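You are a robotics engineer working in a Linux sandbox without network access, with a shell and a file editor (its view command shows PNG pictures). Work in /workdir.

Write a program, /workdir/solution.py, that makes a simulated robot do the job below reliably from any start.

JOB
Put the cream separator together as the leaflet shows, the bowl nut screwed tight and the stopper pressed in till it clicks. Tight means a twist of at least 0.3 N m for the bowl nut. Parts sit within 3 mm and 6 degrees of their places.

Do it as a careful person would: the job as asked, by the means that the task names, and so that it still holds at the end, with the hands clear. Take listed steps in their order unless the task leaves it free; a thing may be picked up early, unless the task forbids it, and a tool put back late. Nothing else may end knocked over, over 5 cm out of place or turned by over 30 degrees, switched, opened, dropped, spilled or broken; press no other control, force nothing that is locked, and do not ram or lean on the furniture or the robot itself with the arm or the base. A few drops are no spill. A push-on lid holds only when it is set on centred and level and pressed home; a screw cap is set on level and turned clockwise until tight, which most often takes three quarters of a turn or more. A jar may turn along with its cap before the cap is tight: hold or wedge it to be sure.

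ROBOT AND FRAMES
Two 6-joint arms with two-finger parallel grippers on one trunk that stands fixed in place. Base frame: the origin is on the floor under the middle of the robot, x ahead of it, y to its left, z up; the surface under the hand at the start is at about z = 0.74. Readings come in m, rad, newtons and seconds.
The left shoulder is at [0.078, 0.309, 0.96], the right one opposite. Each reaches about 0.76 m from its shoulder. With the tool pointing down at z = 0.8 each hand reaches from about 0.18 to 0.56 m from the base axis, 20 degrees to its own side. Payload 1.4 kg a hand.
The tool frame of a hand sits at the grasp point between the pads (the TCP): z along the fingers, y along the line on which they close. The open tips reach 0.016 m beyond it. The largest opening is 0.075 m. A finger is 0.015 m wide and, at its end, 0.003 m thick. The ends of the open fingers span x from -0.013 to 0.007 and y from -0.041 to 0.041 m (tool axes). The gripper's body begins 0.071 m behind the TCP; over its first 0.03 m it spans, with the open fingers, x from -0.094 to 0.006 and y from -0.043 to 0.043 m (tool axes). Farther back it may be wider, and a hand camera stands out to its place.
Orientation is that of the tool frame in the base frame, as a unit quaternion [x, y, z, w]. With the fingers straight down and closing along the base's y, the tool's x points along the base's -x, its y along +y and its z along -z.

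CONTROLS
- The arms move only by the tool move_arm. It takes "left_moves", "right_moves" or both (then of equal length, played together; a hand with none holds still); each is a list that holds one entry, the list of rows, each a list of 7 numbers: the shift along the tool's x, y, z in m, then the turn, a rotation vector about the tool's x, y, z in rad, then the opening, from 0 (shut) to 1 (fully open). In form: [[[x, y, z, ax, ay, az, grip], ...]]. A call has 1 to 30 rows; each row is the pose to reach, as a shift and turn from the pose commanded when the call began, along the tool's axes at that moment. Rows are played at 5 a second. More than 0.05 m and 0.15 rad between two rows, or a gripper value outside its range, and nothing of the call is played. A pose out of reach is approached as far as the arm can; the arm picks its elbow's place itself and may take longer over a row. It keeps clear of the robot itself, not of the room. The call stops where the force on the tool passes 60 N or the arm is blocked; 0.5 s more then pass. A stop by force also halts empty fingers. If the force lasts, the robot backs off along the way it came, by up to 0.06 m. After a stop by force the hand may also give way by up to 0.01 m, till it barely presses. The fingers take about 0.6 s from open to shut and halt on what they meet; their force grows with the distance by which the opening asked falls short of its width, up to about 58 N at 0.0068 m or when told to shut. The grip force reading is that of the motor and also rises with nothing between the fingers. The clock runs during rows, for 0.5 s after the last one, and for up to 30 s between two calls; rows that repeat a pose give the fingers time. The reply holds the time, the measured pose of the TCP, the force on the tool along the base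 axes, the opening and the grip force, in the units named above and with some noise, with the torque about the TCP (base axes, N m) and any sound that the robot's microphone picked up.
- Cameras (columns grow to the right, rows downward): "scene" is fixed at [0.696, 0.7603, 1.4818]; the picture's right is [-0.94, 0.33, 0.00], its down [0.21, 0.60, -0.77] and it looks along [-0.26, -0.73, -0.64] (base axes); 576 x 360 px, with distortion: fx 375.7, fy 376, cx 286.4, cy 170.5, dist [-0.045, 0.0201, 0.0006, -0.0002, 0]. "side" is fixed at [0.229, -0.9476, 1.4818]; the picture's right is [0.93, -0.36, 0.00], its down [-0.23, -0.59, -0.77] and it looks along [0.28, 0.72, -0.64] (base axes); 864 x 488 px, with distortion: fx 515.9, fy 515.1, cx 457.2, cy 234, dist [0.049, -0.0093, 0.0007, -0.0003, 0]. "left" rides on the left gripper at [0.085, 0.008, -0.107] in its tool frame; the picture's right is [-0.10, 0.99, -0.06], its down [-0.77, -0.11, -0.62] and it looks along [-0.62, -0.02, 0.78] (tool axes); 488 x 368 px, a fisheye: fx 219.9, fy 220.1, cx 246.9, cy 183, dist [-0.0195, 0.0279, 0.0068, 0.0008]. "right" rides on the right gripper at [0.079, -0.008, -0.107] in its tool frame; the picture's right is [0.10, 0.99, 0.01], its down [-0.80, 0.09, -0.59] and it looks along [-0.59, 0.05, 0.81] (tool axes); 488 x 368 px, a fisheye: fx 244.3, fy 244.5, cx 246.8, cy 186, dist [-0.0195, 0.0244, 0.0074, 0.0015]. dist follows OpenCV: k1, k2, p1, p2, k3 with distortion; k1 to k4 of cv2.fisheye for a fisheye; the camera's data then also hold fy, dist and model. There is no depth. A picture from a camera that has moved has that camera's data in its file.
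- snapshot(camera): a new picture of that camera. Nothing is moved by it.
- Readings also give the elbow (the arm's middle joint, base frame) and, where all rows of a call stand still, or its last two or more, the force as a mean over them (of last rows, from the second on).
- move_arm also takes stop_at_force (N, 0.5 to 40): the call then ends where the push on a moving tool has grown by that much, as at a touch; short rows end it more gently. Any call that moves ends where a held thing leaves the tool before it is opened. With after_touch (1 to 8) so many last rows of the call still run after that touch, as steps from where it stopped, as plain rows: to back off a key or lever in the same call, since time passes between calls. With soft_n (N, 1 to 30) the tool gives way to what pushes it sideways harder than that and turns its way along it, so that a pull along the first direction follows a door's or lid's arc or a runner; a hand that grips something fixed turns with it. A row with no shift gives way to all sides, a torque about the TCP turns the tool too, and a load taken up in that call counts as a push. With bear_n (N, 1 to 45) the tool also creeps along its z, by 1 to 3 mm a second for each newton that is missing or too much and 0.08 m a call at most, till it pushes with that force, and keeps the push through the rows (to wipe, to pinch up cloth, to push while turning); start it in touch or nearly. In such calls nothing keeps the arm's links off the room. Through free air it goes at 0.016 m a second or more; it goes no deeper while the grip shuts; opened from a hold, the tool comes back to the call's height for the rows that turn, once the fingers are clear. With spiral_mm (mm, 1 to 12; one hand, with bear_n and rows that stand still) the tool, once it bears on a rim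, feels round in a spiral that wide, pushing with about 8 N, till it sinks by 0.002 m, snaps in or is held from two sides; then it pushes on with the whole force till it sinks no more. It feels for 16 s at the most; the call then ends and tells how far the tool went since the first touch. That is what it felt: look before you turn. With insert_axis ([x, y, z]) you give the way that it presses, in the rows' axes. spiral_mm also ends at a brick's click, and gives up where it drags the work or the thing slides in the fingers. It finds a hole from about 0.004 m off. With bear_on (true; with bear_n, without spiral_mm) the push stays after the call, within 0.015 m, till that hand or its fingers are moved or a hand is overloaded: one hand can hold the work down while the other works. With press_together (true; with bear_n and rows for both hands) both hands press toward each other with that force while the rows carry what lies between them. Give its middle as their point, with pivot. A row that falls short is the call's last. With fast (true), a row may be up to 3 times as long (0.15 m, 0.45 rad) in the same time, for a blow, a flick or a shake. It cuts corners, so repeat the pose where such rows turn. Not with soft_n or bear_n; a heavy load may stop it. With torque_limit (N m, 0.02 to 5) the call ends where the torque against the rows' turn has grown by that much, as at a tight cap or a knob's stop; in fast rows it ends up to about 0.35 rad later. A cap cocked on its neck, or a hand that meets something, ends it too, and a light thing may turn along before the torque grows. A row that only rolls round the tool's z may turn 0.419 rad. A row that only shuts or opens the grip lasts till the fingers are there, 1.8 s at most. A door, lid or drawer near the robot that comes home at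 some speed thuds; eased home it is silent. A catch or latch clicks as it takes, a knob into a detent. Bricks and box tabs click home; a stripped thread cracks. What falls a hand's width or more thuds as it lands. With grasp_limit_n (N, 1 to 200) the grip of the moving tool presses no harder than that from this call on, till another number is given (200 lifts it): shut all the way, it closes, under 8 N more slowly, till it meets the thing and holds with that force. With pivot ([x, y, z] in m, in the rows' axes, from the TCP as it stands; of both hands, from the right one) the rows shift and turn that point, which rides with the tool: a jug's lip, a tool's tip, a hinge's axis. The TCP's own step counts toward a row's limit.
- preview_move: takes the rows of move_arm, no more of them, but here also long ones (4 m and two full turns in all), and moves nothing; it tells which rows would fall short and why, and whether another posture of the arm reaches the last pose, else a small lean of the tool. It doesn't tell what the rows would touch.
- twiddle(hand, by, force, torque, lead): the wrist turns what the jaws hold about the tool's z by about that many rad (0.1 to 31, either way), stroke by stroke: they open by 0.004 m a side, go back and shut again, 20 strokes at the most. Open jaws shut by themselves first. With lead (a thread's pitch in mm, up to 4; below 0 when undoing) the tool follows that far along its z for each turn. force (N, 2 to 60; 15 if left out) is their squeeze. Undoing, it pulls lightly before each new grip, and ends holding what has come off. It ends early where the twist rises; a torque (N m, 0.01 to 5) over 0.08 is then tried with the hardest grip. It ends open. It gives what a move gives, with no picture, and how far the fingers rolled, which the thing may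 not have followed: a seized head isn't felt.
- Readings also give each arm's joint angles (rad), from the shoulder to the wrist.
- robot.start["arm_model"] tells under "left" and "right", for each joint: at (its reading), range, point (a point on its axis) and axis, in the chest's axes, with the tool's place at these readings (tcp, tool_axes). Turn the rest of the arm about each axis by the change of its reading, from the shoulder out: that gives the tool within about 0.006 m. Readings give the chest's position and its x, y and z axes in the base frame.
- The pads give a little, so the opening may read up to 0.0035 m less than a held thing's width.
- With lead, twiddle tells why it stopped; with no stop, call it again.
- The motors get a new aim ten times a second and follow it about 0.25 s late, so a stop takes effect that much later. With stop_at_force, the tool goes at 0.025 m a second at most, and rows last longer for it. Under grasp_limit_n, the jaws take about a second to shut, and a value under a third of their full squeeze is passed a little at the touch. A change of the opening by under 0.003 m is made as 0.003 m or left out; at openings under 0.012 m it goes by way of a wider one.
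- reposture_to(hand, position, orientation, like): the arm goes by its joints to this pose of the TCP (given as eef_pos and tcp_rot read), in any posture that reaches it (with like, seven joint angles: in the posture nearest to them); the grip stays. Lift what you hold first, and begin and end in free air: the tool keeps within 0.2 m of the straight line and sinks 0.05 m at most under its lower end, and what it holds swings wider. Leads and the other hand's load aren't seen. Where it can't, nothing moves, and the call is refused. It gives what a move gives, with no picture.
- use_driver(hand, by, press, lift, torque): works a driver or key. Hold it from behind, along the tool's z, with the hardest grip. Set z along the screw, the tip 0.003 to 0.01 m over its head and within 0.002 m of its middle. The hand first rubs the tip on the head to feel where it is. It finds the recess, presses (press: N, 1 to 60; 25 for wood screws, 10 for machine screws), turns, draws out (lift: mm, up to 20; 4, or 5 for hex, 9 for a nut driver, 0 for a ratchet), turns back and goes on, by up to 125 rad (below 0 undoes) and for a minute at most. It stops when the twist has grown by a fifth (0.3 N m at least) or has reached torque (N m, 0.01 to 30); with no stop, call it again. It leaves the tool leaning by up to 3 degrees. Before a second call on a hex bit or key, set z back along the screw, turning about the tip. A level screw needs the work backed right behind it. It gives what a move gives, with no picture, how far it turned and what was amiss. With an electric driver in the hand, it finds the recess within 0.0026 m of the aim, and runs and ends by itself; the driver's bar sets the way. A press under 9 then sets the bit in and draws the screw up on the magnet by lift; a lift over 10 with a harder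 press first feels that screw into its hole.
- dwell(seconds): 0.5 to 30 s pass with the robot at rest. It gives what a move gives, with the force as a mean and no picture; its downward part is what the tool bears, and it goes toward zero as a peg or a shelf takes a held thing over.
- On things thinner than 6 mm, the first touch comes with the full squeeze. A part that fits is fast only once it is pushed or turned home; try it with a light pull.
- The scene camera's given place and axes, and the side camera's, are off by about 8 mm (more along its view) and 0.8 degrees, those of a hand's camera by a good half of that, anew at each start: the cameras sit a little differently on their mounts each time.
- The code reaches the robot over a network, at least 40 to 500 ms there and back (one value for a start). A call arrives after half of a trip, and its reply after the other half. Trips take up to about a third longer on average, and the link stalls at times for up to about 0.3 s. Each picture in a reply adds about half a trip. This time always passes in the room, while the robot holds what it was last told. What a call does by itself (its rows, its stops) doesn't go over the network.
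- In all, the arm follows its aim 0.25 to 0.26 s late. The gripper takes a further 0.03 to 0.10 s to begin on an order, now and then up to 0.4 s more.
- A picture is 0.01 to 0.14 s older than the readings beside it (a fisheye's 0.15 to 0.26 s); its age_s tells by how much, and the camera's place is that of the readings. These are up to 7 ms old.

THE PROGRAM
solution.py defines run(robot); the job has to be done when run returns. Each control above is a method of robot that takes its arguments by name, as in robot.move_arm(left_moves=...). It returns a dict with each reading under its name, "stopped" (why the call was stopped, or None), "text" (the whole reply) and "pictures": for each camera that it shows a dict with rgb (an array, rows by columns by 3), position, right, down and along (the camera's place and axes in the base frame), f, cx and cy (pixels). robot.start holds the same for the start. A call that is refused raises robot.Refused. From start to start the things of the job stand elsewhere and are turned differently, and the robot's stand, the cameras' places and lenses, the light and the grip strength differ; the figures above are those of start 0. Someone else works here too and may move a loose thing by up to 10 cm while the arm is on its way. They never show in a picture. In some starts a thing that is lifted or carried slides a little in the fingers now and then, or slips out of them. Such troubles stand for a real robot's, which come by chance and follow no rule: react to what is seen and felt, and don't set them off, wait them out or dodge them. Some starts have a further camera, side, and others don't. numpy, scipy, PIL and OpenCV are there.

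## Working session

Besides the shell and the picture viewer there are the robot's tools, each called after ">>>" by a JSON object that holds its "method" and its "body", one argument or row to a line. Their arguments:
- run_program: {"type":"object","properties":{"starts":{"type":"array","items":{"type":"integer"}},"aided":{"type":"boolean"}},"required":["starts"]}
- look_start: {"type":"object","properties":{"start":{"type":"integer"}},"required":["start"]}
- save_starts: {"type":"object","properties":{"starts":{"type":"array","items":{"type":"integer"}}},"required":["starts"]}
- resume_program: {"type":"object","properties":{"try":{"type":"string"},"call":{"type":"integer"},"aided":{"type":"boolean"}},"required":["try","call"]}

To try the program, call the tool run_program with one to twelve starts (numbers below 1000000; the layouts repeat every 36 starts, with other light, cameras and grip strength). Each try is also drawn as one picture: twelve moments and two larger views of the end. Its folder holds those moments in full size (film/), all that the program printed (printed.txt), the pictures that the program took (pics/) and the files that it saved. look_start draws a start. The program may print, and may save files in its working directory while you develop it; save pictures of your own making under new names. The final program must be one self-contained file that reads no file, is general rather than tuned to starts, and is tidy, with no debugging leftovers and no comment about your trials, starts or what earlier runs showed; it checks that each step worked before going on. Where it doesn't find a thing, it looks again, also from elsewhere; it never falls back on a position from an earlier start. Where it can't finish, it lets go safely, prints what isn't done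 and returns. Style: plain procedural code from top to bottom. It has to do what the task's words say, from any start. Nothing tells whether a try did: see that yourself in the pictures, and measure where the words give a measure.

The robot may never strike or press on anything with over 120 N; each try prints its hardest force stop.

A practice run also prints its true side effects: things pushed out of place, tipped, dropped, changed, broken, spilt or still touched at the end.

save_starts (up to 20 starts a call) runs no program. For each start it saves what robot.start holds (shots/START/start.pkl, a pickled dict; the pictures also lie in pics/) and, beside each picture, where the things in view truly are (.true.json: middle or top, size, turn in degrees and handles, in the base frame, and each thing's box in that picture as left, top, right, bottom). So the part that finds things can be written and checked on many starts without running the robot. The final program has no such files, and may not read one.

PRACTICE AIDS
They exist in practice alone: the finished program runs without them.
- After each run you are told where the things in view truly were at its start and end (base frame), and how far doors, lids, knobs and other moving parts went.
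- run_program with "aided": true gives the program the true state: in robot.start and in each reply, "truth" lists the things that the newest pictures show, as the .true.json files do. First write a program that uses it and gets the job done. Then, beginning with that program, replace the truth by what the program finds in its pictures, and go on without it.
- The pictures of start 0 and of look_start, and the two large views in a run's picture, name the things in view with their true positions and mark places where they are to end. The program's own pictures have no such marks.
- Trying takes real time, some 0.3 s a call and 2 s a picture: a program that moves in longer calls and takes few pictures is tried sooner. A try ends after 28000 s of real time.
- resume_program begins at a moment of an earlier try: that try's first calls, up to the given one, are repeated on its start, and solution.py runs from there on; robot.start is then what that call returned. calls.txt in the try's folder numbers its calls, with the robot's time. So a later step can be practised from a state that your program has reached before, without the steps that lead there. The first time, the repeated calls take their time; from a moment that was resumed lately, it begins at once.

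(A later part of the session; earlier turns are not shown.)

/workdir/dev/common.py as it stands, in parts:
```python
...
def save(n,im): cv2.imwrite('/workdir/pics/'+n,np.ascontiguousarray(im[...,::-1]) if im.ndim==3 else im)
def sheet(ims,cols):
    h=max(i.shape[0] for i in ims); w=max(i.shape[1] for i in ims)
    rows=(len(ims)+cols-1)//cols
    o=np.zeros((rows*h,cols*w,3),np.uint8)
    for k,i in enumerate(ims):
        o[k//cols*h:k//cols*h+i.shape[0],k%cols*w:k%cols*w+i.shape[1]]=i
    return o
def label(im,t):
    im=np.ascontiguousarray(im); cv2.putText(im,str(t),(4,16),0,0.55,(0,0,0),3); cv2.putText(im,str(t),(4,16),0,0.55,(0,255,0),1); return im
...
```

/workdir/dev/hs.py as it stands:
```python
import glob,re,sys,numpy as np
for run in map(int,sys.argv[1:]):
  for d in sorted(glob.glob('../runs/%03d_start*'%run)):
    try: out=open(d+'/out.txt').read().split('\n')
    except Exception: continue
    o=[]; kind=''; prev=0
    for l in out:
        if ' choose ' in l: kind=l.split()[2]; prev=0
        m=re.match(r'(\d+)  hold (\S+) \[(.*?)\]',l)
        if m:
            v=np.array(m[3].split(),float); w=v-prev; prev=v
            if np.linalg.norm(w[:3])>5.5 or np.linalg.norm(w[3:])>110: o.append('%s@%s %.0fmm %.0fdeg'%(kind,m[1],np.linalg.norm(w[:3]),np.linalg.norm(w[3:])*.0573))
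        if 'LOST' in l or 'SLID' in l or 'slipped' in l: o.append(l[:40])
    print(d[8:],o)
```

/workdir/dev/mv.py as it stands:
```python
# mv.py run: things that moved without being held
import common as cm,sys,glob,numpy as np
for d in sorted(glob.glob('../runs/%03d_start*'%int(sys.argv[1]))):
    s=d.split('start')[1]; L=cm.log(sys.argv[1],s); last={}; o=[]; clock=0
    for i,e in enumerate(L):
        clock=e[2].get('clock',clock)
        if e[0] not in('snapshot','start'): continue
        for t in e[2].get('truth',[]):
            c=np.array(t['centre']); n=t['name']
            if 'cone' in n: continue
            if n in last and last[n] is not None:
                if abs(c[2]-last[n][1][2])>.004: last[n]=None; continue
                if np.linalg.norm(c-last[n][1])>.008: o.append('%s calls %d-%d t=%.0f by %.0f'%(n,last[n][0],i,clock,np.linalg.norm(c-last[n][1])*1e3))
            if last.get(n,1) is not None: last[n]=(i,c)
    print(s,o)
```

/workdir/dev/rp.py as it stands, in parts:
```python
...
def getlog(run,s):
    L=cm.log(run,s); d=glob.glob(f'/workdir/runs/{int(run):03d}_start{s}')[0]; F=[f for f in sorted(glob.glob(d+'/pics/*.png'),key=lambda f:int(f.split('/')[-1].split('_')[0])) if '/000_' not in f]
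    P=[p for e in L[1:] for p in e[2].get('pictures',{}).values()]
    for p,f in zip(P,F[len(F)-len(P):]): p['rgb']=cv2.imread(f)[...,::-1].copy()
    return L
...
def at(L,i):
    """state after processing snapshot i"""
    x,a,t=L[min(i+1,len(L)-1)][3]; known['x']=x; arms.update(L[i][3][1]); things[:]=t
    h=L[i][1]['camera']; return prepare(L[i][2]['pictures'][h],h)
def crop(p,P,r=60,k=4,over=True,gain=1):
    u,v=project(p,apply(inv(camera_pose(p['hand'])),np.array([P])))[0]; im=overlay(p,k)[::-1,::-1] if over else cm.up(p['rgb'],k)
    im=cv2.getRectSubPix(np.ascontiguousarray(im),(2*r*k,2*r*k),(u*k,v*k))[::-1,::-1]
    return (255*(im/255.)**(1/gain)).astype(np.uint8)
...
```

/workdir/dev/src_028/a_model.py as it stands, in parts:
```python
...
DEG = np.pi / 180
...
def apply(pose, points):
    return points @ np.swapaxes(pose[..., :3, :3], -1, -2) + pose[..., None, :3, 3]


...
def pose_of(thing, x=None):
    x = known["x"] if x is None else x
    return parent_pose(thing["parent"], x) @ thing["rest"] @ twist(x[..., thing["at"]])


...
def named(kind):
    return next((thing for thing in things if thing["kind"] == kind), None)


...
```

```bash
cd /workdir/dev; python fin.py 30; python mv.py 30; python hs.py 30; sed -n '/HOME hopper/,$p' ../runs/030_start147/out.txt | grep -v "look \|pipe\| front\|check " | cut -c1-150 | awk '/centre/{printf "%s", substr($0,index($0,"["),index($0,"]")-index($0,"[")+1); next} {print ""; printf "%s", $0}' | head -60
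```

```text
30 142 cham  0.3,-0.0 (-0.2,-0.2) blue -0.7, 2.0 (-0.9, 0.1) hopp -0.7,-0.0 (-0.7,-0.7) stop -0.7,-0.0 ( 0.2,-0.7) spouts 0 0 max 2.1
30 143 cham -0.9,-0.3 (-0.5, 0.1) blue -0.9,-0.3 (-0.2, 0.3) hopp  0.1, 0.7 (-0.1, 0.2) stop  0.1, 0.7 (-0.9,-0.2) spouts -1 -1 max 0.9
30 145 cham -1.2, 0.7 (-1.0, 0.4) blue -2.2,-0.3 (-0.8, 0.6) hopp -1.2, 0.7 (-0.8, 1.0) stop -1.2, 0.7 ( 2.6, 2.0) spouts 1 -1 max 2.2
30 146 cham -1.0,-0.0 (-0.5, 0.5) blue -1.0,-1.0 (-0.6, 1.0) hopp -1.0, 1.0 (-0.5, 1.5) stop -1.0, 1.0 ( 1.6, 3.0) spouts -1 0 max 1.4
30 147 cham  3.6,-1.9 ( 3.5,-3.0) blue  4.6,-3.9 ( 4.0,-3.2) hopp  4.6,-3.9 ( 4.9,-3.7) stop  5.6,-3.9 ( 2.7,-2.3) spouts 2 -3 max 6.8
30 148 cham -0.2, 0.0 (-0.8,-1.2) blue  0.8, 0.0 (-0.4,-0.1) hopp -0.2, 1.0 (-0.7, 0.1) stop -0.2, 1.0 (-0.2,-0.7) spouts -1 1 max 1.0
30 173 cham  0.9,-0.8 ( 0.6, 0.5) blue -0.1, 0.2 ( 0.3, 0.9) hopp -1.1,-0.8 (-0.6, 1.2) stop -1.1,-0.8 (-0.1, 1.1) spouts -1 0 max 1.4
30 209 cham  0.7, 1.4 (-0.1, 0.6) blue -1.3, 0.4 ( 0.8, 0.7) hopp  1.7, 0.4 ( 1.5, 0.8) stop  1.7, 0.4 ( 1.1, 0.7) spouts 3 -1 max 1.7
rms err [[0.49, 0.83], [1.05, 1.11], [0.35, 0.86], [2.01, 1.42]]
142 []
143 []
145 ['yellow cream spout calls 533-536 t=939 by 94']
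146 []
147 ['white milk spout calls 471-474 t=957 by 69']
148 []
173 []
209 []
030_start142 []
030_start143 []
030_start145 []
030_start146 []
030_start147 []
030_start148 ['float@589 7mm 3deg']
030_start173 []
030_start209 []

716 HOME hopper
722 axis [-0.2  1. ] [-0.9 -0.2] [-0.2 -0.7] [ 0.4 -0. ]
722 choose stopper 0.268 left 0 40 38 False
725 pick stopper left 0.4402817169066481 [ 2.6  1.  -1.7  7.2 -4.4 -2.6]
728  down 0.4085627055907708 [-1.4 -1.4 -1.1 -5.7  3.6 -1.7]
730  shut 0.024 0.0246
733  hold 0.41389422918288565 [ -1.   -0.2  -0.1   6.9 -32.1   1.2] 0.0238 T(362 152 806 yaw -96 tilt 0)
736  hold 0.438881347687198 [ -0.9  -0.2  -0.3   7.  -31.8   0.9] 0.0242 T(421 -4 1041 yaw -65 tilt 1)
736   above 0.8 -1.4 76.0 lean 0.4 turn 37.3 T(421 -4 1041 yaw -65 tilt 1) 
741   other -3.7 2.6 26.4 lean 0.8 turn 37.8 T(420 -3 989 yaw -65 tilt 2) 
742   entry -0.5 -0.1 18.2 lean 0.1 turn 37.6  F[1.7, -0.8, 0.4] M[0.02, 0.02, 0.06]  
743   lowered 0.9 0.0 6.9 lean 0.1 turn 37.4  F[1.7, -0.3, 1.0] M[0.0, -0.03, -0.03]  
749   released 0.53 -0.6 0.1 -0.4 lean 0.2 turn 37.4 T(423 -5 965 yaw -65 tilt 0) 
749 best hold 0.42209395392022203 right 40.0
753 pick stopper right 0.583401213305034 [ 0.1 -1.6  1.2 -2.9 -0.7  5.1]
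756  down 0.5103262997400635 [ 2.5 -0.   1.9 -3.1  3.9  3.8]
758  shut 0.024 0.0246
760   press 26 w 0.0240 -4.6 -2.1 -5.7 lean 1.1 turn 37.2  F[-1.5, -2.2, 11.7] M[-0.02, -0.01, 0.0]  
761 TROUBLE the right arm was stopped in row 10 (right hand): the arm was blocked; the commanded pose is now the measured one
768   released 0.55 -0.2 0.1 -1.9 lean 0.7 turn 36.8 T(424 -5 963 yaw -65 tilt 0) 
768 HOME stopper
780 BESIDE milk spout -4 0.20334221278685566 left 55.000000000000014
786  run up -6.302535746439055
801 axis [ 1.3 -0.7] [1.4 0.6] [1.8 1.4] [1.1 1.1]
801 best hold 0.44100349243324133 left 35.0
805 pick stopper left 0.5197270351798348 [-0.  -0.5 -0.9  0.3 -6.5  3.9]
808  down 0.5319520004234957 [ 1.2  0.2  0.3 -2.7 -1.3  0.2]
809  shut 0.024 0.0246[-4.8 -2.6][-4.9 -2.5][-9.2  0.5][-8.9  0.7][-8.1  0.6][-7.9  0.8][-7.6  0.5][-7.4  1.2][-7.3  1.1][-6.4  0.7][-6.2  0.7][-5.8  0.7][-5.8  0.4][-4.6  0.4][-4.1  0.5][-3.5  0.3][-3.   0.3][-2.2  0. ][-1.2  0.1][-0.6 -0.2][-0.4  2.5][-0.4  1.9][-0.4  1.6][-0.4  1.3][-0.5  1.2][-0.6  1.1][0.  0.7][-0.2  0.3][-2.7  0.7][-2.5  0.8][-2.3  0.7][-2.3  0.5][-2.2  0.6][-1.8  0.5][-1.7  0.2][-0.7  0.4][-0.2 -0.4]
853   released 0.58 -1.6 0.7 -0.1 lean 0.8 turn 38.6 T(430 -7 966 yaw -64 tilt 1) 
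865 axis [ 2.4 -1.3] [ 4.6 -2.6] [ 4.6 -1.8] [ 5.9 -1.4]
865 best hold 0.4342936120328238 left 35.0
868 pick stopper left 0.5375947433700415 [-1.1  2.  -3.4  2.  -4.5 -0.1]
871  down 0.5268411691082315 [ 0.8 -1.   0.6 -2.   1.1  2.9]
872  shut 0.0238 0.0246[-9.4  3.3][-9.4  3.4][-8.9  3.5][-8.2  2.9][-7.5  2.9][-7.3  2.7][-7.5  2.6][-6.7  2.4][-6.8  2.3][-6.7  2.3][-6.2  2.5][-5.5  2.2][-5.2  1.9][-4.9  1.9][-4.6  1.9][-3.9  1.7][-3.7  1.7][-2.9  1.3][-2.1  1. ][-1.7  0.8][-0.8 -1.3][-0.6 -0.7][-0.4 -0.6][-0.2 -0.7][-0.1 -0.5][-2.6  0.1][-2.9 -0.2][-2.7 -0.1][-2.6  0.3][-2.5  0.3][-2.2  0.4][-1.8  0.2][-2.   0.4][-1.6  0.5][-1.3  0.6][-0.4  0.6][0.6 0. ]
917   released 0.57 -1.6 0.7 -0.2 lean 0.6 turn 40.6 T(428 -8 966 yaw -62 tilt 1) 
929 BESIDE milk spout -3 0.2277085710062268 left 50.0
935  run up -7.734930234266114
950 axis [ 2.5 -1. ] [ 4.9 -2.7] [ 4.1 -2.6] [ 3.8 -1.9]
950 best hold 0.4396706959552914 left 34.99999999999997
953 pick stopper left 0.5111238793169616 [-0.   1.2 -0.3  4.3 -6.8  7. ]
956  down 0.5171434049773976 [ 3.2 -1.3  0.5 -1.8  8.7 -3.7]
959  shut 0.0242 0.0246[-7.3  3.9][-7.2  4. ][-6.7  4.2][-6.8  3.9][-6.6  3.9][-6.5  3.9][-6.4  4. ][-5.7  4. ][-5.9  3.6][-5.5  3.7][-5.3  3.5][-4.8  3.1][-4.  3.][-4.2  2.3][-3.5  2.1][-3.2  1.8][-2.2  1.2][-1.6  0.8][-1.2  0.6][-0.7  0.2][ 0.5 -1.6][ 0.3 -1. ][ 0.3 -1. ][ 0.1 -1.1][ 0.3 -1. ][ 0.4 -0.4][-2.  -0.5][-1.7 -0. ][-1.8  0.1][-1.6  0.2][-1.6  0.3][-1.1  0.3][-1.1  0.3][-1.   0.4][-0.6  0.3][ 0.7 -0.1]
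1003   released 0.55 -1.3 0.7 -0.3 lean 0.5 turn 42.0 T(430 -8 966 yaw -60 tilt 1) 
1016 axis [ 2.3 -0.9] [ 4. -2.] [ 3.8 -2.4] [ 5.8 -1.8]
1016 best hold 0.4455026949527428 left 34.99999999999997
1019 pick stopper left 0.5199020694833792 [-1.5  0.8  0.3  2.3 -2.   0.4]
1023  down 0.5042019127466582 [ 2.3 -0.7 -0.7  3.2  5.5 -0.4]
1025  shut 0.024 0.0246[-9.4  3.6][-8.   3.2][-6.6  3.2][-6.3  2.7][-6.2  2.8][-6.  3.][-6.1  3. ][-6.   2.7][-5.7  2.9][-5.4  2.7][-4.8  2.9][-4.3  2.4][-3.8  1.8][-3.3  1.8][-2.9  1.5][-2.5  1.2][-1.9  0.8][-0.9  0.5][-0.7  0.2][-0.2  0. ][ 0.8 -1.3][ 0.7 -1.1][ 0.9 -0.8][ 0.8 -0.8][ 0.7 -0.6][ 0.6 -0.6][ 0.8 -0.5][ 0.4 -0.3][-1.7 -0.2][-1.4  0.2][-1.3  0.4][-1.4  0.2][-1.1  0.5][-1.1  0.6][-1.1  0. ][-0.8  0.2][-0.1  0.1]
1069   released 0.56 -1.1 0.4 -0.5 lean 0.4 turn 43.0 T(427 -7 966 yaw -59 tilt 1) 
1081 axis [ 2.3 -0.9] [ 4.  -1.8] [ 3.7 -2.4] [ 3.9 -0.9]
1081 best hold 0.449536753018745 left 34.99999999999997
1084 pick stopper left 0.5326345846360139 [-1.5  1.3 -1.6  1.1 -3.1 -3.6]
1087  down 0.5320556249588558 [ 1.4 -0.   1.6  0.9  3.1 -4.2]
1088  shut 0.0242 0.0246[-7.5  2.6][-7.4  2.5][-7.   2.5][-6.9  2.4][-6.7  2.5][-6.4  2.6][-6.2  2.7][-5.7  2.6][-5.7  2.6][-5.4  2.4][-4.4  2.3][-4.3  2.1][-3.3  1.4][-3.1  1.1][-2.7  1.1][-1.8  0.8][-1.2  0.7][-0.4 -0.3][ 0.2 -1.1][ 0.8 -0.5][ 0.8 -0.8][ 1.  -0.4][ 0.4 -0.4][-1.8  0.2][-1.7  0.1][-1.4  0.2][-1.2  0.4][-1.2  0.5][-1.   0.5][-1.   0.1][-0.4  0.7][-0.4  0.3]
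1126   released 0.56 -1.3 0.5 -0.4 lean 0.5 turn 43.3 T(428 -7 966 yaw -59 tilt 1) 
1138 BESIDE milk spout -3 0.22603093695276052 left 50.0
1144  run up -8.021409131831525
1159 axis [ 2. -1.] [ 4.9 -2.7] [ 3.7 -2.6] [ 3.6 -1.3]
1159 best hold 0.44740391247205274 left 34.99999999999997
```

```bash
cd /workdir/dev; cat > y4.py <<'E'
exec(open('rp.py').read())
L=cm.log(int(sys.argv[1]),sys.argv[2]); a,b=int(sys.argv[3]),int(sys.argv[4]); k=L[-1][3][0][0]
for i in range(a,b):
    e=L[i]
    if e[0]=='move_arm':
        h=[k for k in e[1] if k.endswith('_moves')][0][:-6]; r=e[2]; rows=np.array(e[1][h+'_moves'][0]); R=Rotation.from_quat(r[h+'_tcp_rot'])
        print(i,h[0],len(rows),(R.apply(rows[-1,:3])*1e3).round(1).tolist(),'pos',(np.array(r[h+'_eef_pos'])*1e3).round(1).tolist(),'F',r[h+'_contact_force'],'M',r[h+'_torque'],' '.join(l[:60] for l in r['text'].split('\n') if not l.startswith(('left','right','chest','clock'))))
    elif e[0]=='snapshot':
        o=[]
        for t in e[2].get('truth',[]):
            if any(w in t['name'] for w in('spout','chamber','hopper')):
                c=np.array(t['centre'][:2])-('spout' in t['name'])*.0366*k*np.array([np.cos(t['yaw']*DEG),np.sin(t['yaw']*DEG)]); o.append('%s %.0f %.0f %.0f y%d t%d'%(t['name'][:2],*c*1e3,t['foot_top_z'][0]*1e3,t['yaw'],t['tilt']))
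        print(i,'snap',e[1]['camera'][0],' | '.join(o))
E
python y4.py 30 147 800 872
```

```text
800 snap r wh 425 -7 850 y107 t0 | ye 425 -5 888 y-115 t0 | fl 425 -4 913 y70 t0 | mi 424 -5 955 y-145 t0
801 l 11 [143.8, -147.5, 68.1] pos [416.8, -7.1, 1091.9] F [-3.4, 3.0, -3.2] M [-0.05, -0.03, -0.07] stops so far: 1
804 snap l wh 425 -7 850 y107 t0 | ye 425 -5 888 y-115 t0 | fl 425 -4 913 y70 t0 | mi 424 -5 955 y-145 t0
805 l 9 [1.6, 3.7, -36.8] pos [418.0, -3.7, 1052.6] F [3.3, -3.1, 2.4] M [0.05, 0.03, 0.03] stops so far: 1
807 snap l wh 425 -7 850 y107 t0 | ye 425 -5 888 y-115 t0 | fl 425 -4 913 y70 t0 | mi 424 -5 955 y-145 t0
808 l 2 [0.0, 0.0, 0.0] pos [417.8, -3.3, 1052.2] F [-0.7, 1.3, -0.2] M [-0.11, -0.06, 0.0] stops so far: 1
809 l 4 [-3.3, -3.1, -0.0] pos [416.5, -5.1, 1052.1] F [-4.8, 5.6, -0.1] M [-0.1, -0.09, -0.05] stops so far: 1
810 l 3 [-1.3, -0.6, -0.0] pos [419.3, -7.0, 1057.4] F [1.7, -0.6, -0.6] M [-0.01, -0.07, 0.0] stops so far: 1
811 l 3 [-1.4, 0.1, -0.0] pos [419.0, -7.3, 1056.0] F [2.5, -0.1, -0.6] M [-0.02, -0.11, 0.02] stops so far: 1
812 l 3 [-1.4, 0.1, -0.0] pos [418.2, -7.6, 1054.4] F [2.5, -1.1, 0.5] M [-0.04, -0.08, 0.0] stops so far: 1
813 l 3 [-1.4, 0.1, -0.0] pos [417.8, -7.8, 1054.5] F [2.3, -1.5, 0.8] M [-0.04, -0.07, -0.03] stops so far: 1
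814 l 3 [-1.4, 0.1, -0.0] pos [417.2, -7.5, 1054.7] F [4.5, -1.7, 1.0] M [-0.01, -0.06, -0.04] stops so far: 1
815 l 3 [-1.4, 0.1, -0.0] pos [416.6, -8.1, 1055.0] F [3.1, -0.1, 0.1] M [0.01, -0.01, -0.03] stops so far: 1
816 l 3 [-1.4, 0.2, -0.1] pos [416.2, -7.9, 1055.1] F [3.2, -1.2, 1.0] M [0.05, -0.06, -0.03] stops so far: 1
817 l 3 [-1.4, 0.2, -0.1] pos [415.3, -7.5, 1055.1] F [3.9, -1.8, 1.1] M [-0.01, -0.06, -0.02] stops so far: 1
818 l 3 [-1.4, 0.1, -0.1] pos [414.9, -7.4, 1055.2] F [3.5, -1.5, 0.6] M [-0.03, -0.12, -0.04] stops so far: 1
819 l 3 [-1.4, 0.1, -0.1] pos [414.3, -7.4, 1055.6] F [3.7, -1.8, 0.3] M [-0.05, -0.12, -0.05] stops so far: 1
820 l 3 [-1.4, 0.1, -0.1] pos [414.0, -7.0, 1055.8] F [3.4, -1.1, 0.1] M [-0.05, -0.13, -0.01] stops so far: 1
821 l 3 [-1.4, 0.1, -0.1] pos [412.5, -7.1, 1056.0] F [3.3, -1.3, 1.0] M [-0.03, -0.13, -0.06] stops so far: 1
822 l 3 [-1.4, 0.1, -0.1] pos [411.6, -7.4, 1056.2] F [3.6, -1.0, 0.9] M [-0.04, -0.22, -0.01] stops so far: 1
823 l 3 [-1.4, 0.1, -0.1] pos [411.0, -6.9, 1056.3] F [2.7, -1.0, -0.8] M [-0.03, -0.18, -0.03] stops so far: 1
824 l 3 [-1.5, -0.0, -0.1] pos [410.2, -7.1, 1056.6] F [3.7, -2.4, -0.1] M [-0.04, -0.21, 0.01] stops so far: 1
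825 l 3 [-1.4, 0.1, -0.1] pos [409.1, -6.6, 1056.9] F [4.3, -1.6, 0.1] M [-0.07, -0.24, 0.02] stops so far: 1
826 l 3 [-1.4, -0.0, -0.1] pos [408.0, -6.8, 1057.4] F [2.8, -1.3, -1.1] M [-0.03, -0.28, -0.03] stops so far: 1
827 l 3 [-1.4, 0.1, -0.1] pos [407.2, -6.7, 1057.5] F [2.2, 0.2, -1.5] M [-0.01, -0.26, -0.01] stops so far: 1
828 l 3 [-1.4, -0.4, -0.1] pos [407.0, -6.6, 1057.5] F [3.0, -1.8, -0.2] M [-0.02, -0.26, -0.03] stops so far: 1
829 l 6 [21.7, 0.6, 4.8] pos [413.2, -6.1, 1057.6] F [0.5, -0.6, -0.9] M [0.0, -0.03, 0.02] stops so far: 1
830 l 3 [-1.7, 2.0, 1.7] pos [413.1, -5.2, 1058.1] F [3.1, -2.4, 1.1] M [0.0, -0.02, -0.02] stops so far: 1
831 l 3 [-0.3, 1.4, -0.0] pos [413.0, -4.7, 1058.2] F [2.9, -3.4, 0.7] M [0.04, -0.03, -0.01] stops so far: 1
832 l 3 [-0.4, 1.4, -0.0] pos [412.9, -4.2, 1058.0] F [2.4, -2.6, 0.4] M [0.0, -0.02, -0.04] stops so far: 1
833 l 3 [-0.5, 1.3, -0.0] pos [412.8, -3.8, 1058.2] F [2.4, -2.1, -0.1] M [-0.03, -0.04, 0.01] stops so far: 1
834 l 3 [-0.5, 1.3, -0.0] pos [413.0, -3.4, 1058.5] F [2.4, -3.0, 0.5] M [-0.04, -0.07, 0.05] stops so far: 1
835 l 3 [-0.7, 1.3, -0.0] pos [412.3, -2.8, 1058.6] F [2.8, -3.2, 0.6] M [0.0, -0.04, 0.01] stops so far: 1
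836 l 3 [0.1, 1.4, -0.0] pos [412.5, -2.4, 1058.6] F [3.3, -2.2, 0.2] M [-0.06, -0.04, 0.01] stops so far: 1
837 l 5 [5.8, -10.1, -0.3] pos [412.1, -5.1, 1058.3] F [0.4, 1.3, -0.3] M [0.03, 0.07, 0.0] stops so far: 1
838 l 3 [-2.5, 1.4, 1.8] pos [411.8, -5.3, 1058.5] F [1.4, 0.0, -0.2] M [0.0, 0.06, -0.01] stops so far: 1
839 l 3 [-1.3, 0.4, -0.0] pos [411.7, -5.1, 1058.6] F [2.3, -2.0, 0.0] M [0.04, 0.06, -0.03] stops so far: 1
840 l 3 [-1.4, 0.3, -0.0] pos [411.2, -4.7, 1058.9] F [2.1, -2.1, 1.7] M [-0.01, 0.03, -0.05] stops so far: 1
841 l 3 [-1.4, 0.3, -0.0] pos [410.9, -4.7, 1059.0] F [2.3, -1.4, 0.3] M [-0.01, 0.0, -0.02] stops so far: 1
842 l 3 [-1.4, 0.4, -0.0] pos [410.2, -4.7, 1059.3] F [8.3, -4.8, 4.1] M [0.03, -0.01, -0.07] stops so far: 1
843 l 3 [-1.4, 0.4, -0.0] pos [409.7, -4.3, 1059.2] F [2.8, -2.3, -1.0] M [0.0, 0.01, -0.02] stops so far: 1
844 l 3 [-1.4, 0.2, -0.0] pos [409.2, -4.0, 1059.2] F [3.2, -1.2, -0.4] M [-0.06, -0.07, -0.02] stops so far: 1
845 l 3 [-1.5, 0.3, -0.0] pos [408.1, -3.8, 1059.3] F [3.8, -1.5, 0.4] M [-0.03, -0.01, -0.03] stops so far: 1
846 l 5 [11.6, -0.8, -0.8] pos [411.8, -3.1, 1059.1] F [0.8, 0.0, -0.7] M [0.0, -0.02, -0.01] stops so far: 1
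847 l 3 [1.8, -0.7, -0.6] pos [412.1, -3.0, 1058.9] F [-0.7, 1.3, -0.9] M [0.03, 0.07, 0.02] stops so far: 1
848 l 2 [0.0, 0.0, 0.0] pos [412.3, -3.3, 1059.3] F [-0.8, 1.3, -0.7] M [-0.03, -0.02, -0.01] stops so far: 1
849 l 8 [0.8, 0.5, 38.2] pos [414.5, -2.8, 1098.2] F [-1.3, 1.0, -1.5] M [-0.01, -0.05, -0.02] stops so far: 1
851 snap l wh 426 -7 848 y106 t2 | ye 428 -8 890 y-118 t1 | fl 428 -8 915 y67 t1 | mi 430 -7 957 y-143 t1
852 snap r wh 426 -7 848 y106 t2 | ye 428 -8 890 y-118 t1 | fl 428 -8 915 y67 t1 | mi 430 -7 957 y-143 t1
853 l 9 [-142.7, 66.6, -64.7] pos [290.7, 95.1, 1033.5] F [1.7, -0.3, 0.3] M [0.05, 0.0, 0.0] stops so far: 1
855 snap l wh 426 -7 848 y106 t2 | ye 428 -8 890 y-118 t1 | fl 428 -8 915 y67 t1 | mi 430 -7 957 y-143 t1
856 l 12 [132.7, -53.6, -45.7] pos [400.9, 165.6, 961.2] F [-1.6, -0.5, 0.0] M [0.0, 0.02, 0.03] stops so far: 1
858 snap l wh 426 -7 848 y106 t2 | ye 428 -8 890 y-118 t1 | fl 428 -8 915 y67 t1 | mi 430 -7 957 y-143 t1
859 r 25 [82.8, 68.4, 74.1] pos [229.4, -67.2, 1017.9] F [0.5, 0.4, -0.1] M [-0.03, 0.04, 0.0] stops so far: 1
861 snap r wh 426 -7 848 y106 t2 | ye 428 -8 890 y-118 t1 | fl 428 -8 915 y67 t1 | mi 430 -7 957 y-143 t1
862 r 17 [142.6, 74.8, -1.6] pos [360.4, -160.1, 1019.2] F [0.6, 0.2, -0.9] M [0.01, 0.03, -0.05] stops so far: 1
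864 snap r wh 426 -7 848 y106 t2 | ye 428 -8 890 y-118 t1 | fl 428 -8 915 y67 t1 | mi 430 -7 957 y-143 t1
865 l 11 [151.5, -143.3, 71.0] pos [421.4, -4.5, 1099.6] F [0.6, 0.6, 0.8] M [-0.02, 0.01, -0.03] stops so far: 1
867 snap l wh 426 -7 848 y106 t2 | ye 428 -8 890 y-118 t1 | fl 428 -8 915 y67 t1 | mi 430 -7 957 y-143 t1
868 l 9 [-1.0, -2.1, -39.5] pos [421.1, -8.1, 1056.5] F [0.3, -1.6, 0.7] M [0.02, 0.01, -0.01] stops so far: 1
870 snap l wh 426 -7 848 y106 t2 | ye 428 -8 890 y-118 t1 | fl 428 -8 915 y67 t1 | mi 430 -7 957 y-143 t1
871 l 2 [0.0, 0.0, 0.0] pos [420.6, -8.0, 1056.4] F [-1.2, 0.7, 0.1] M [-0.09, -0.07, 0.01] stops so far: 1
```

```bash
cd /workdir/dev; cat > y5.py <<'E'
exec(open('rp.py').read())
L=getlog(sys.argv[1],sys.argv[2]); ims=[]
for i in map(int,sys.argv[3:]):
    while L[i][0]!='snapshot': i-=1
    p=at(L,i); P=pose_of(named('base'))[:3,3]+[0,0,.14]
    ims+=[cm.label(crop(p,P,90,2,False),i)]
cm.save('a.png',cm.sheet(ims,4))
E
python y5.py 30 147 791 794 797 800 855 858 861 864; python y4.py 30 147 700 1270 | grep snap | cut -d' ' -f1,4- | uniq -f1
```

```text
701 wh 423 -4 850 y105 t0 | ye 422 -5 888 y-115 t0 | fl 423 -5 913 y71 t0 | mi 424 -7 971 y-144 t1
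705 wh 423 -4 850 y105 t0 | ye 422 -5 888 y-115 t0 | fl 423 -5 913 y71 t0 | mi 423 -4 963 y-144 t1
714 wh 423 -4 850 y105 t0 | ye 422 -5 888 y-115 t0 | fl 423 -5 913 y71 t0 | mi 423 -5 955 y-144 t0
760 [-0.5, 0.1, -0.1] pos [418.9, 5.3, 1057.3] F [-1.7, -1.2, 5.0] M [0.08, -0.2, -0.05] heard: snap stops so far: 1 stopped in row 10 (right hand): the arm was blocked; the com
766 wh 425 -7 850 y108 t0 | ye 425 -5 888 y-114 t0 | fl 425 -4 913 y72 t0 | mi 424 -5 955 y-144 t0
791 wh 425 -7 850 y107 t0 | ye 425 -5 888 y-115 t0 | fl 425 -4 913 y70 t0 | mi 424 -5 955 y-145 t0
851 wh 426 -7 848 y106 t2 | ye 428 -8 890 y-118 t1 | fl 428 -8 915 y67 t1 | mi 430 -7 957 y-143 t1
915 wh 426 -7 848 y106 t2 | ye 429 -8 890 y-119 t1 | fl 428 -8 916 y67 t1 | mi 428 -8 957 y-140 t1
940 wh 426 -7 848 y106 t2 | ye 429 -8 890 y-119 t0 | fl 428 -8 916 y67 t0 | mi 427 -8 957 y-140 t0
1001 wh 426 -7 848 y106 t2 | ye 429 -8 890 y-119 t1 | fl 428 -8 916 y66 t1 | mi 430 -8 957 y-138 t1
1067 wh 426 -7 848 y106 t2 | ye 429 -8 890 y-119 t1 | fl 428 -8 916 y66 t1 | mi 427 -7 957 y-138 t1
1208 wh 426 -7 848 y106 t2 | ye 429 -8 890 y-119 t1 | fl 428 -8 915 y64 t1 | mi 429 -8 956 y-138 t1
1267 wh 426 -7 848 y106 t2 | ye 429 -8 889 y-119 t1 | fl 428 -8 914 y64 t1 | mi 429 -10 955 y-140 t1
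```

View /workdir/pics/a.png

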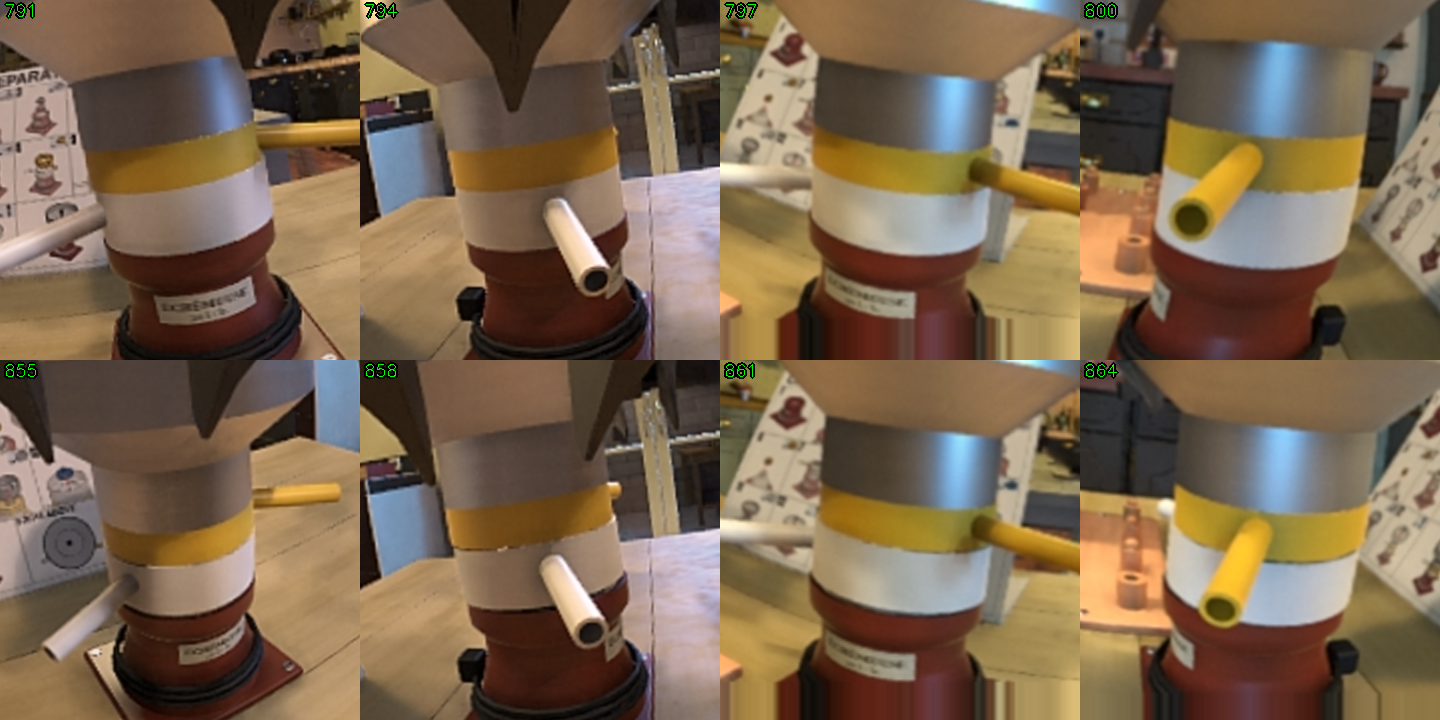

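View /workdir/runs/030_start147/film.png

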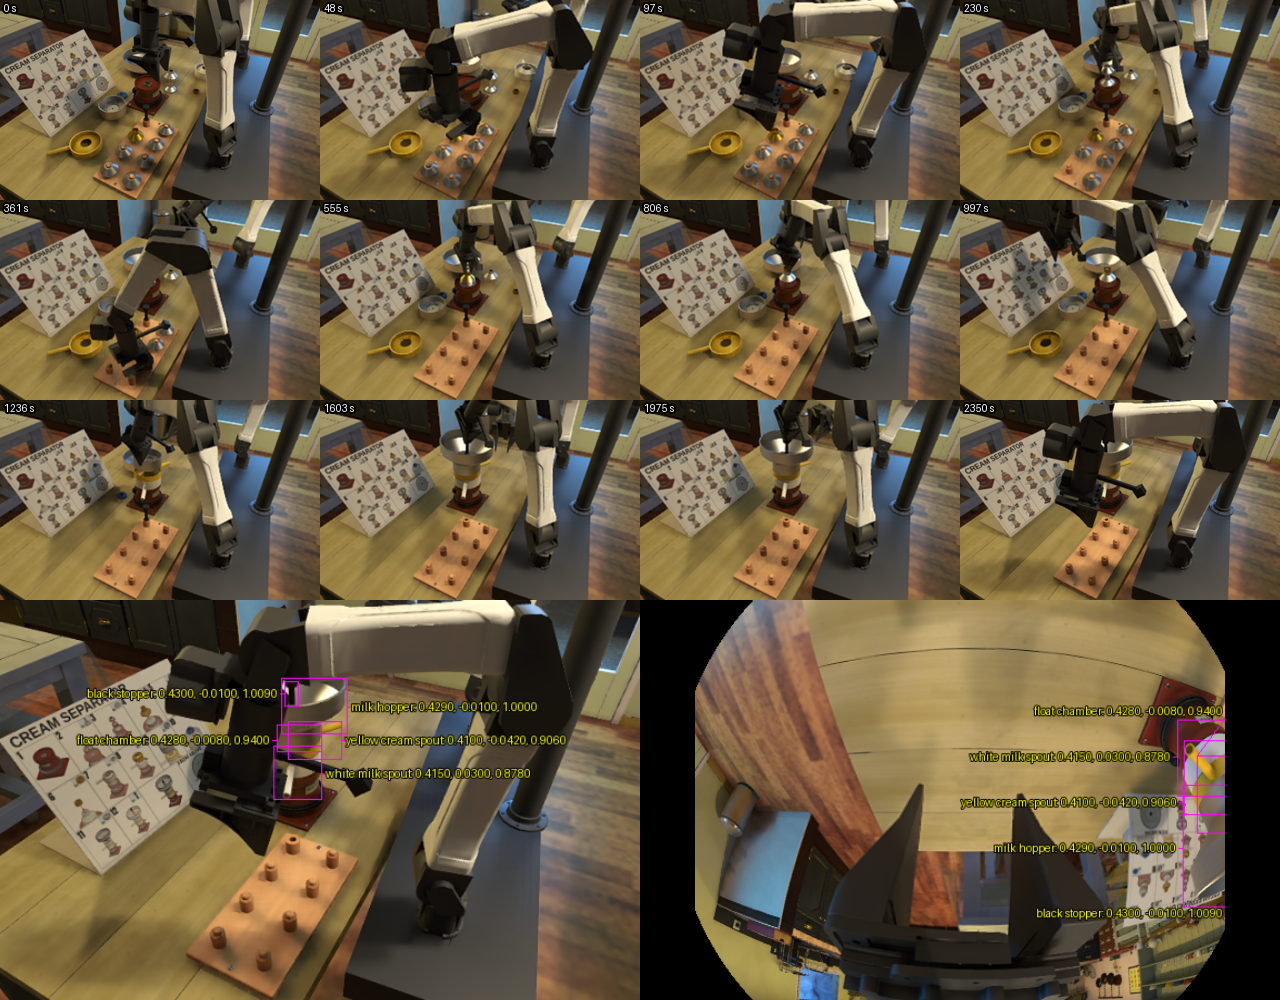

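```bash
cd /workdir/dev; echo 209; sed -n '/HOME hood/,/HOME nut/p' ../runs/030_start209/out.txt | grep -v "stroke\|anew\|look .*hood" | cut -c1-150 | head -50; echo 142; grep -B8 -A8 TROUBLE ../runs/030_start142/out.txt | cut -c1-150
```

```text
209
340 HOME hood
340 axis
340 choose nut 0.004 left 11 50 142 [391.5 -99.2]
343   look left []
343 pick nut left 0.7979788690436036 [ -4.7   0.8   0.3  -3.4 -11.5  -1.4]
350   look left []
350  down 0.6082673301982201 [-0.1 -0.5  0.2  3.4  0.4  3.3]
351  shut 0.0054 0.007
354  hold 0.6481068527546558 [ 0.1 -0.1 -1.1  4.  21.2 -8.1] 0.0054 T(646 -27 756 yaw -64 tilt 1)
358  hold 0.6319582178462179 [ 0.1 -0.2 -0.9  4.6 23.6 -6.2] 0.0051 T(398 -98 767 yaw -72 tilt 1)
367   look left []
368   look right []
368   released 0.81 -130.2 -47.2 -167.5 lean 0.0 turn -6.0 T(395 -100 731 yaw -72 tilt 0) 
368 choose nut 0.249 right 0 35 45 False
372   look right [('nut', 0.08)]
372 pick nut right 0.07584583335285412 [-2.7 -1.2 -1.7  5.   2.4  4.6]
372 TROUBLE the nut is not where it was
437 nut [(0.63, 0.33, -0.03), (0.15, 0.46, -0.12), (0.14, 0.66, -0.68)]
437 choose nut 0.241 right 0 35 -7 False
440   look right []
440 pick nut right 0.791998968698681 [ 2.2 -0.3 -2.2  6.9  1.1  9.2]
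443   look right []
443  down 0.7606769416703656 [-1.   0.5 -0.   1.3 -1.1 -3.5]
444  shut 0.0297 0.031
447  hold 0.7150613739135008 [ 1.7  0.  -0.2 -0.7 -4.   1.7] 0.0297 T(333 -29 764 yaw -70 tilt 0)
450  hold 0.7319010948337318 [ 1.6  0.1 -0.2  0.6 -4.2  0.3] 0.0297 T(526 -53 921 yaw -78 tilt 0)
450   above 1.0 0.1 23.4 lean 0.3 turn -7.4 T(526 -53 921 yaw -78 tilt 0) 
454   other -0.2 0.5 19.4 lean 0.1 turn -7.6 T(525 -52 917 yaw -78 tilt 0) 
457   entry -0.7 -0.3 14.0 lean 0.2 turn -7.5  F[-1.5, -0.2, -1.5] M[0.0, -0.01, 0.0]  
458   lowered 0.9 0.6 9.6 lean 0.2 turn -7.5  F[-0.7, 0.1, 0.0] M[0.02, -0.01, 0.03]  
467  shut 0.0297 0.031
474  shut 0.0289 0.031
481  shut 0.0297 0.031
491  shut 0.0297 0.031
500  shut 0.0294 0.031
507  shut 0.0297 0.031
514  shut 0.0294 0.031
523  shut 0.0297 0.031
534  shut 0.0294 0.031
545  shut 0.0294 0.031
553  shut 0.0297 0.031
567   twists [0.06, 0.15, 0.21, 0.22, 0.26, 0.22, 0.23, 0.22, 0.28, 0.21, 0.25, 0.24] 52.9
572  shut 0.0297 0.031
586   twists [0.26, 0.37, 0.49, 0.55, 0.53, 0.52, 0.51, 0.48, 0.45, 0.42, 0.3, 0.35] 50.6
592  shut 0.0294 0.031
599   twists [0.31, 0.39, 0.52, 0.61, 0.69] 52.7
605   look left []
605   released 0.61 0.3 -0.3 -0.0 lean 0.4 turn 13.0 T(526 -53 898 yaw 117 tilt 0) 
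605 HOME nut
142
643   look left [('hopper', 0.57), ('cream s', 0.71), ('milk sp', 0.54), ('float c', 0.63)]
646   look right [('hopper', 0.57), ('cream s', 0.63), ('milk sp', 0.89), ('float c', 0.61)]
646   pipe 0.12766114407180434 0.7567964021739928
646   check milk spout 0.1 -1.0 -1.3 lean 0.2 turn -0.2 T(450 -184 841 yaw 103 tilt 0) 
646   pipe -0.22560372876947998 0.6492941918418297
646   check cream spout 0.5 0.5 0.3 lean 0.1 turn -0.2 T(449 -184 879 yaw -117 tilt 0) 
646 axis [1.  0.3] [ 0.2 -0.7] [ 0.1 -0.3] [ 0.4 -0.3]
646 choose stopper 0.234 right 0 35 67 False
647 TROUBLE no clear way for the right arm
647 choose stopper 0.227 right 0 45 30 False
647 TROUBLE no clear way for the right arm
647 choose stopper 0.183 right 0 60 15 False
650   look right [('cream s', 0.65), ('milk sp', 0.54), ('float c', 0.56)]
650 pick stopper right 0.43834587675318165 [-1.6 -1.9  2.2  4.7 -2.6 -0.3]
653   look right [('milk sp', 0.63), ('float c', 0.58)]
653  down 0.4131105514127831 [-1.9  0.5 -1.8  3.9 -3.  -0.1]
655  shut 0.0236 0.0242
658  hold 0.424230321420575 [ -2.9   0.   -1.  -10.8 -47.4  12.3] 0.0236 T(391 -26 798 yaw -97 tilt 1)
662  hold 0.4037904630273445 [ -3.    0.   -0.9 -11.3 -48.9  13.1] 0.0236 T(447 -183 1038 yaw -88 tilt 2)
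```

```bash
cd /workdir/dev; ls; ls src; wc -l src/*; cat final.sh; cat build.sh; grep -l ASIDE ../runs/030*/out.txt ../runs/029*/out.txt 2>/dev/null; ls ../runs | tail -20
```

```text
a.py
acc.pkl
b.py
base.pkl
bdata.pkl
bdata.py
bfit.py
build.sh
c1.py
c2.py
c3.py
c4.py
c5.py
c6.py
common.py
cov.py
dh.py
e1.py
e2.py
e3.py
e4.py
ed.py
edge.py
f1.py
f1.txt
f2.txt
fin.py
fin2.py
fin3.py
fin4.py
fin5.py
fin6.pkl
fin6.py
fin7.py
final.sh
fing.pkl
fitprof.py
fitprof2.py
g1.py
g2.py
h1.pkl
h2.pkl
hs.py
k0.py
lay.py
lay2.py
leaf0.py
leafs.pkl
ms.py
mv.py
o1.txt
o2.txt
off.py
p1.py
p2.py
p3.py
pr.py
pr2.py
q1.py
q2.py
q3.py
q4.py
q5.py
q6.py
q7.py
q8.py
q9.py
r1.py
r2.py
r3.py
r4.py
r5.py
r6.py
r7.py
rp.py
s.sh
side.pkl
src
src_018
src_020
src_025
src_027
src_028
st113.pkl
t1.py
tlog.py
v.py
w1.py
w2.py
x1.py
x10.py
x11.py
x12.py
x13.py
x14.py
x15.py
x16.py
x2.py
x3.py
x4.py
x5.py
x6.py
x7.py
x8.py
x9.py
xlib.py
y1.py
y2.py
y3.py
y4.py
y5.py
z1.py
z2.py
a_model.py
b_see.py
c_move.py
d_find.py
e_handle.py
f_fit.py
  323 src/a_model.py
  233 src/b_see.py
  283 src/c_move.py
  372 src/d_find.py
  281 src/e_handle.py
  684 src/f_fit.py
 2176 total
#!/bin/bash
cd /workdir/dev; cat src/[a-z]_*.py | grep -Ev '^\s*(say|tell)\(' > ${1:-/workdir/solution.py}; python -m py_compile ${1:-/workdir/solution.py} && wc -l ${1:-/workdir/solution.py}; awk 'length>120 {print FNR": "$0}' ${1:-/workdir/solution.py}; grep -n "say(\|tell(\|true_of\|LOG\|open(" ${1:-/workdir/solution.py}
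#!/bin/bash
# build.sh [tail files]
cd /workdir/dev; cat src/[a-z]_*.py "$@" > /workdir/solution.py; python -m py_compile /workdir/solution.py && wc -l /workdir/solution.py
../runs/030_start173/out.txt
028_start144
028_start162
028_start163
028_start164
029_start133
029_start136
029_start137
029_start138
029_start139
029_start140
029_start141
029_start144
030_start142
030_start143
030_start145
030_start146
030_start147
030_start148
030_start173
030_start209
```

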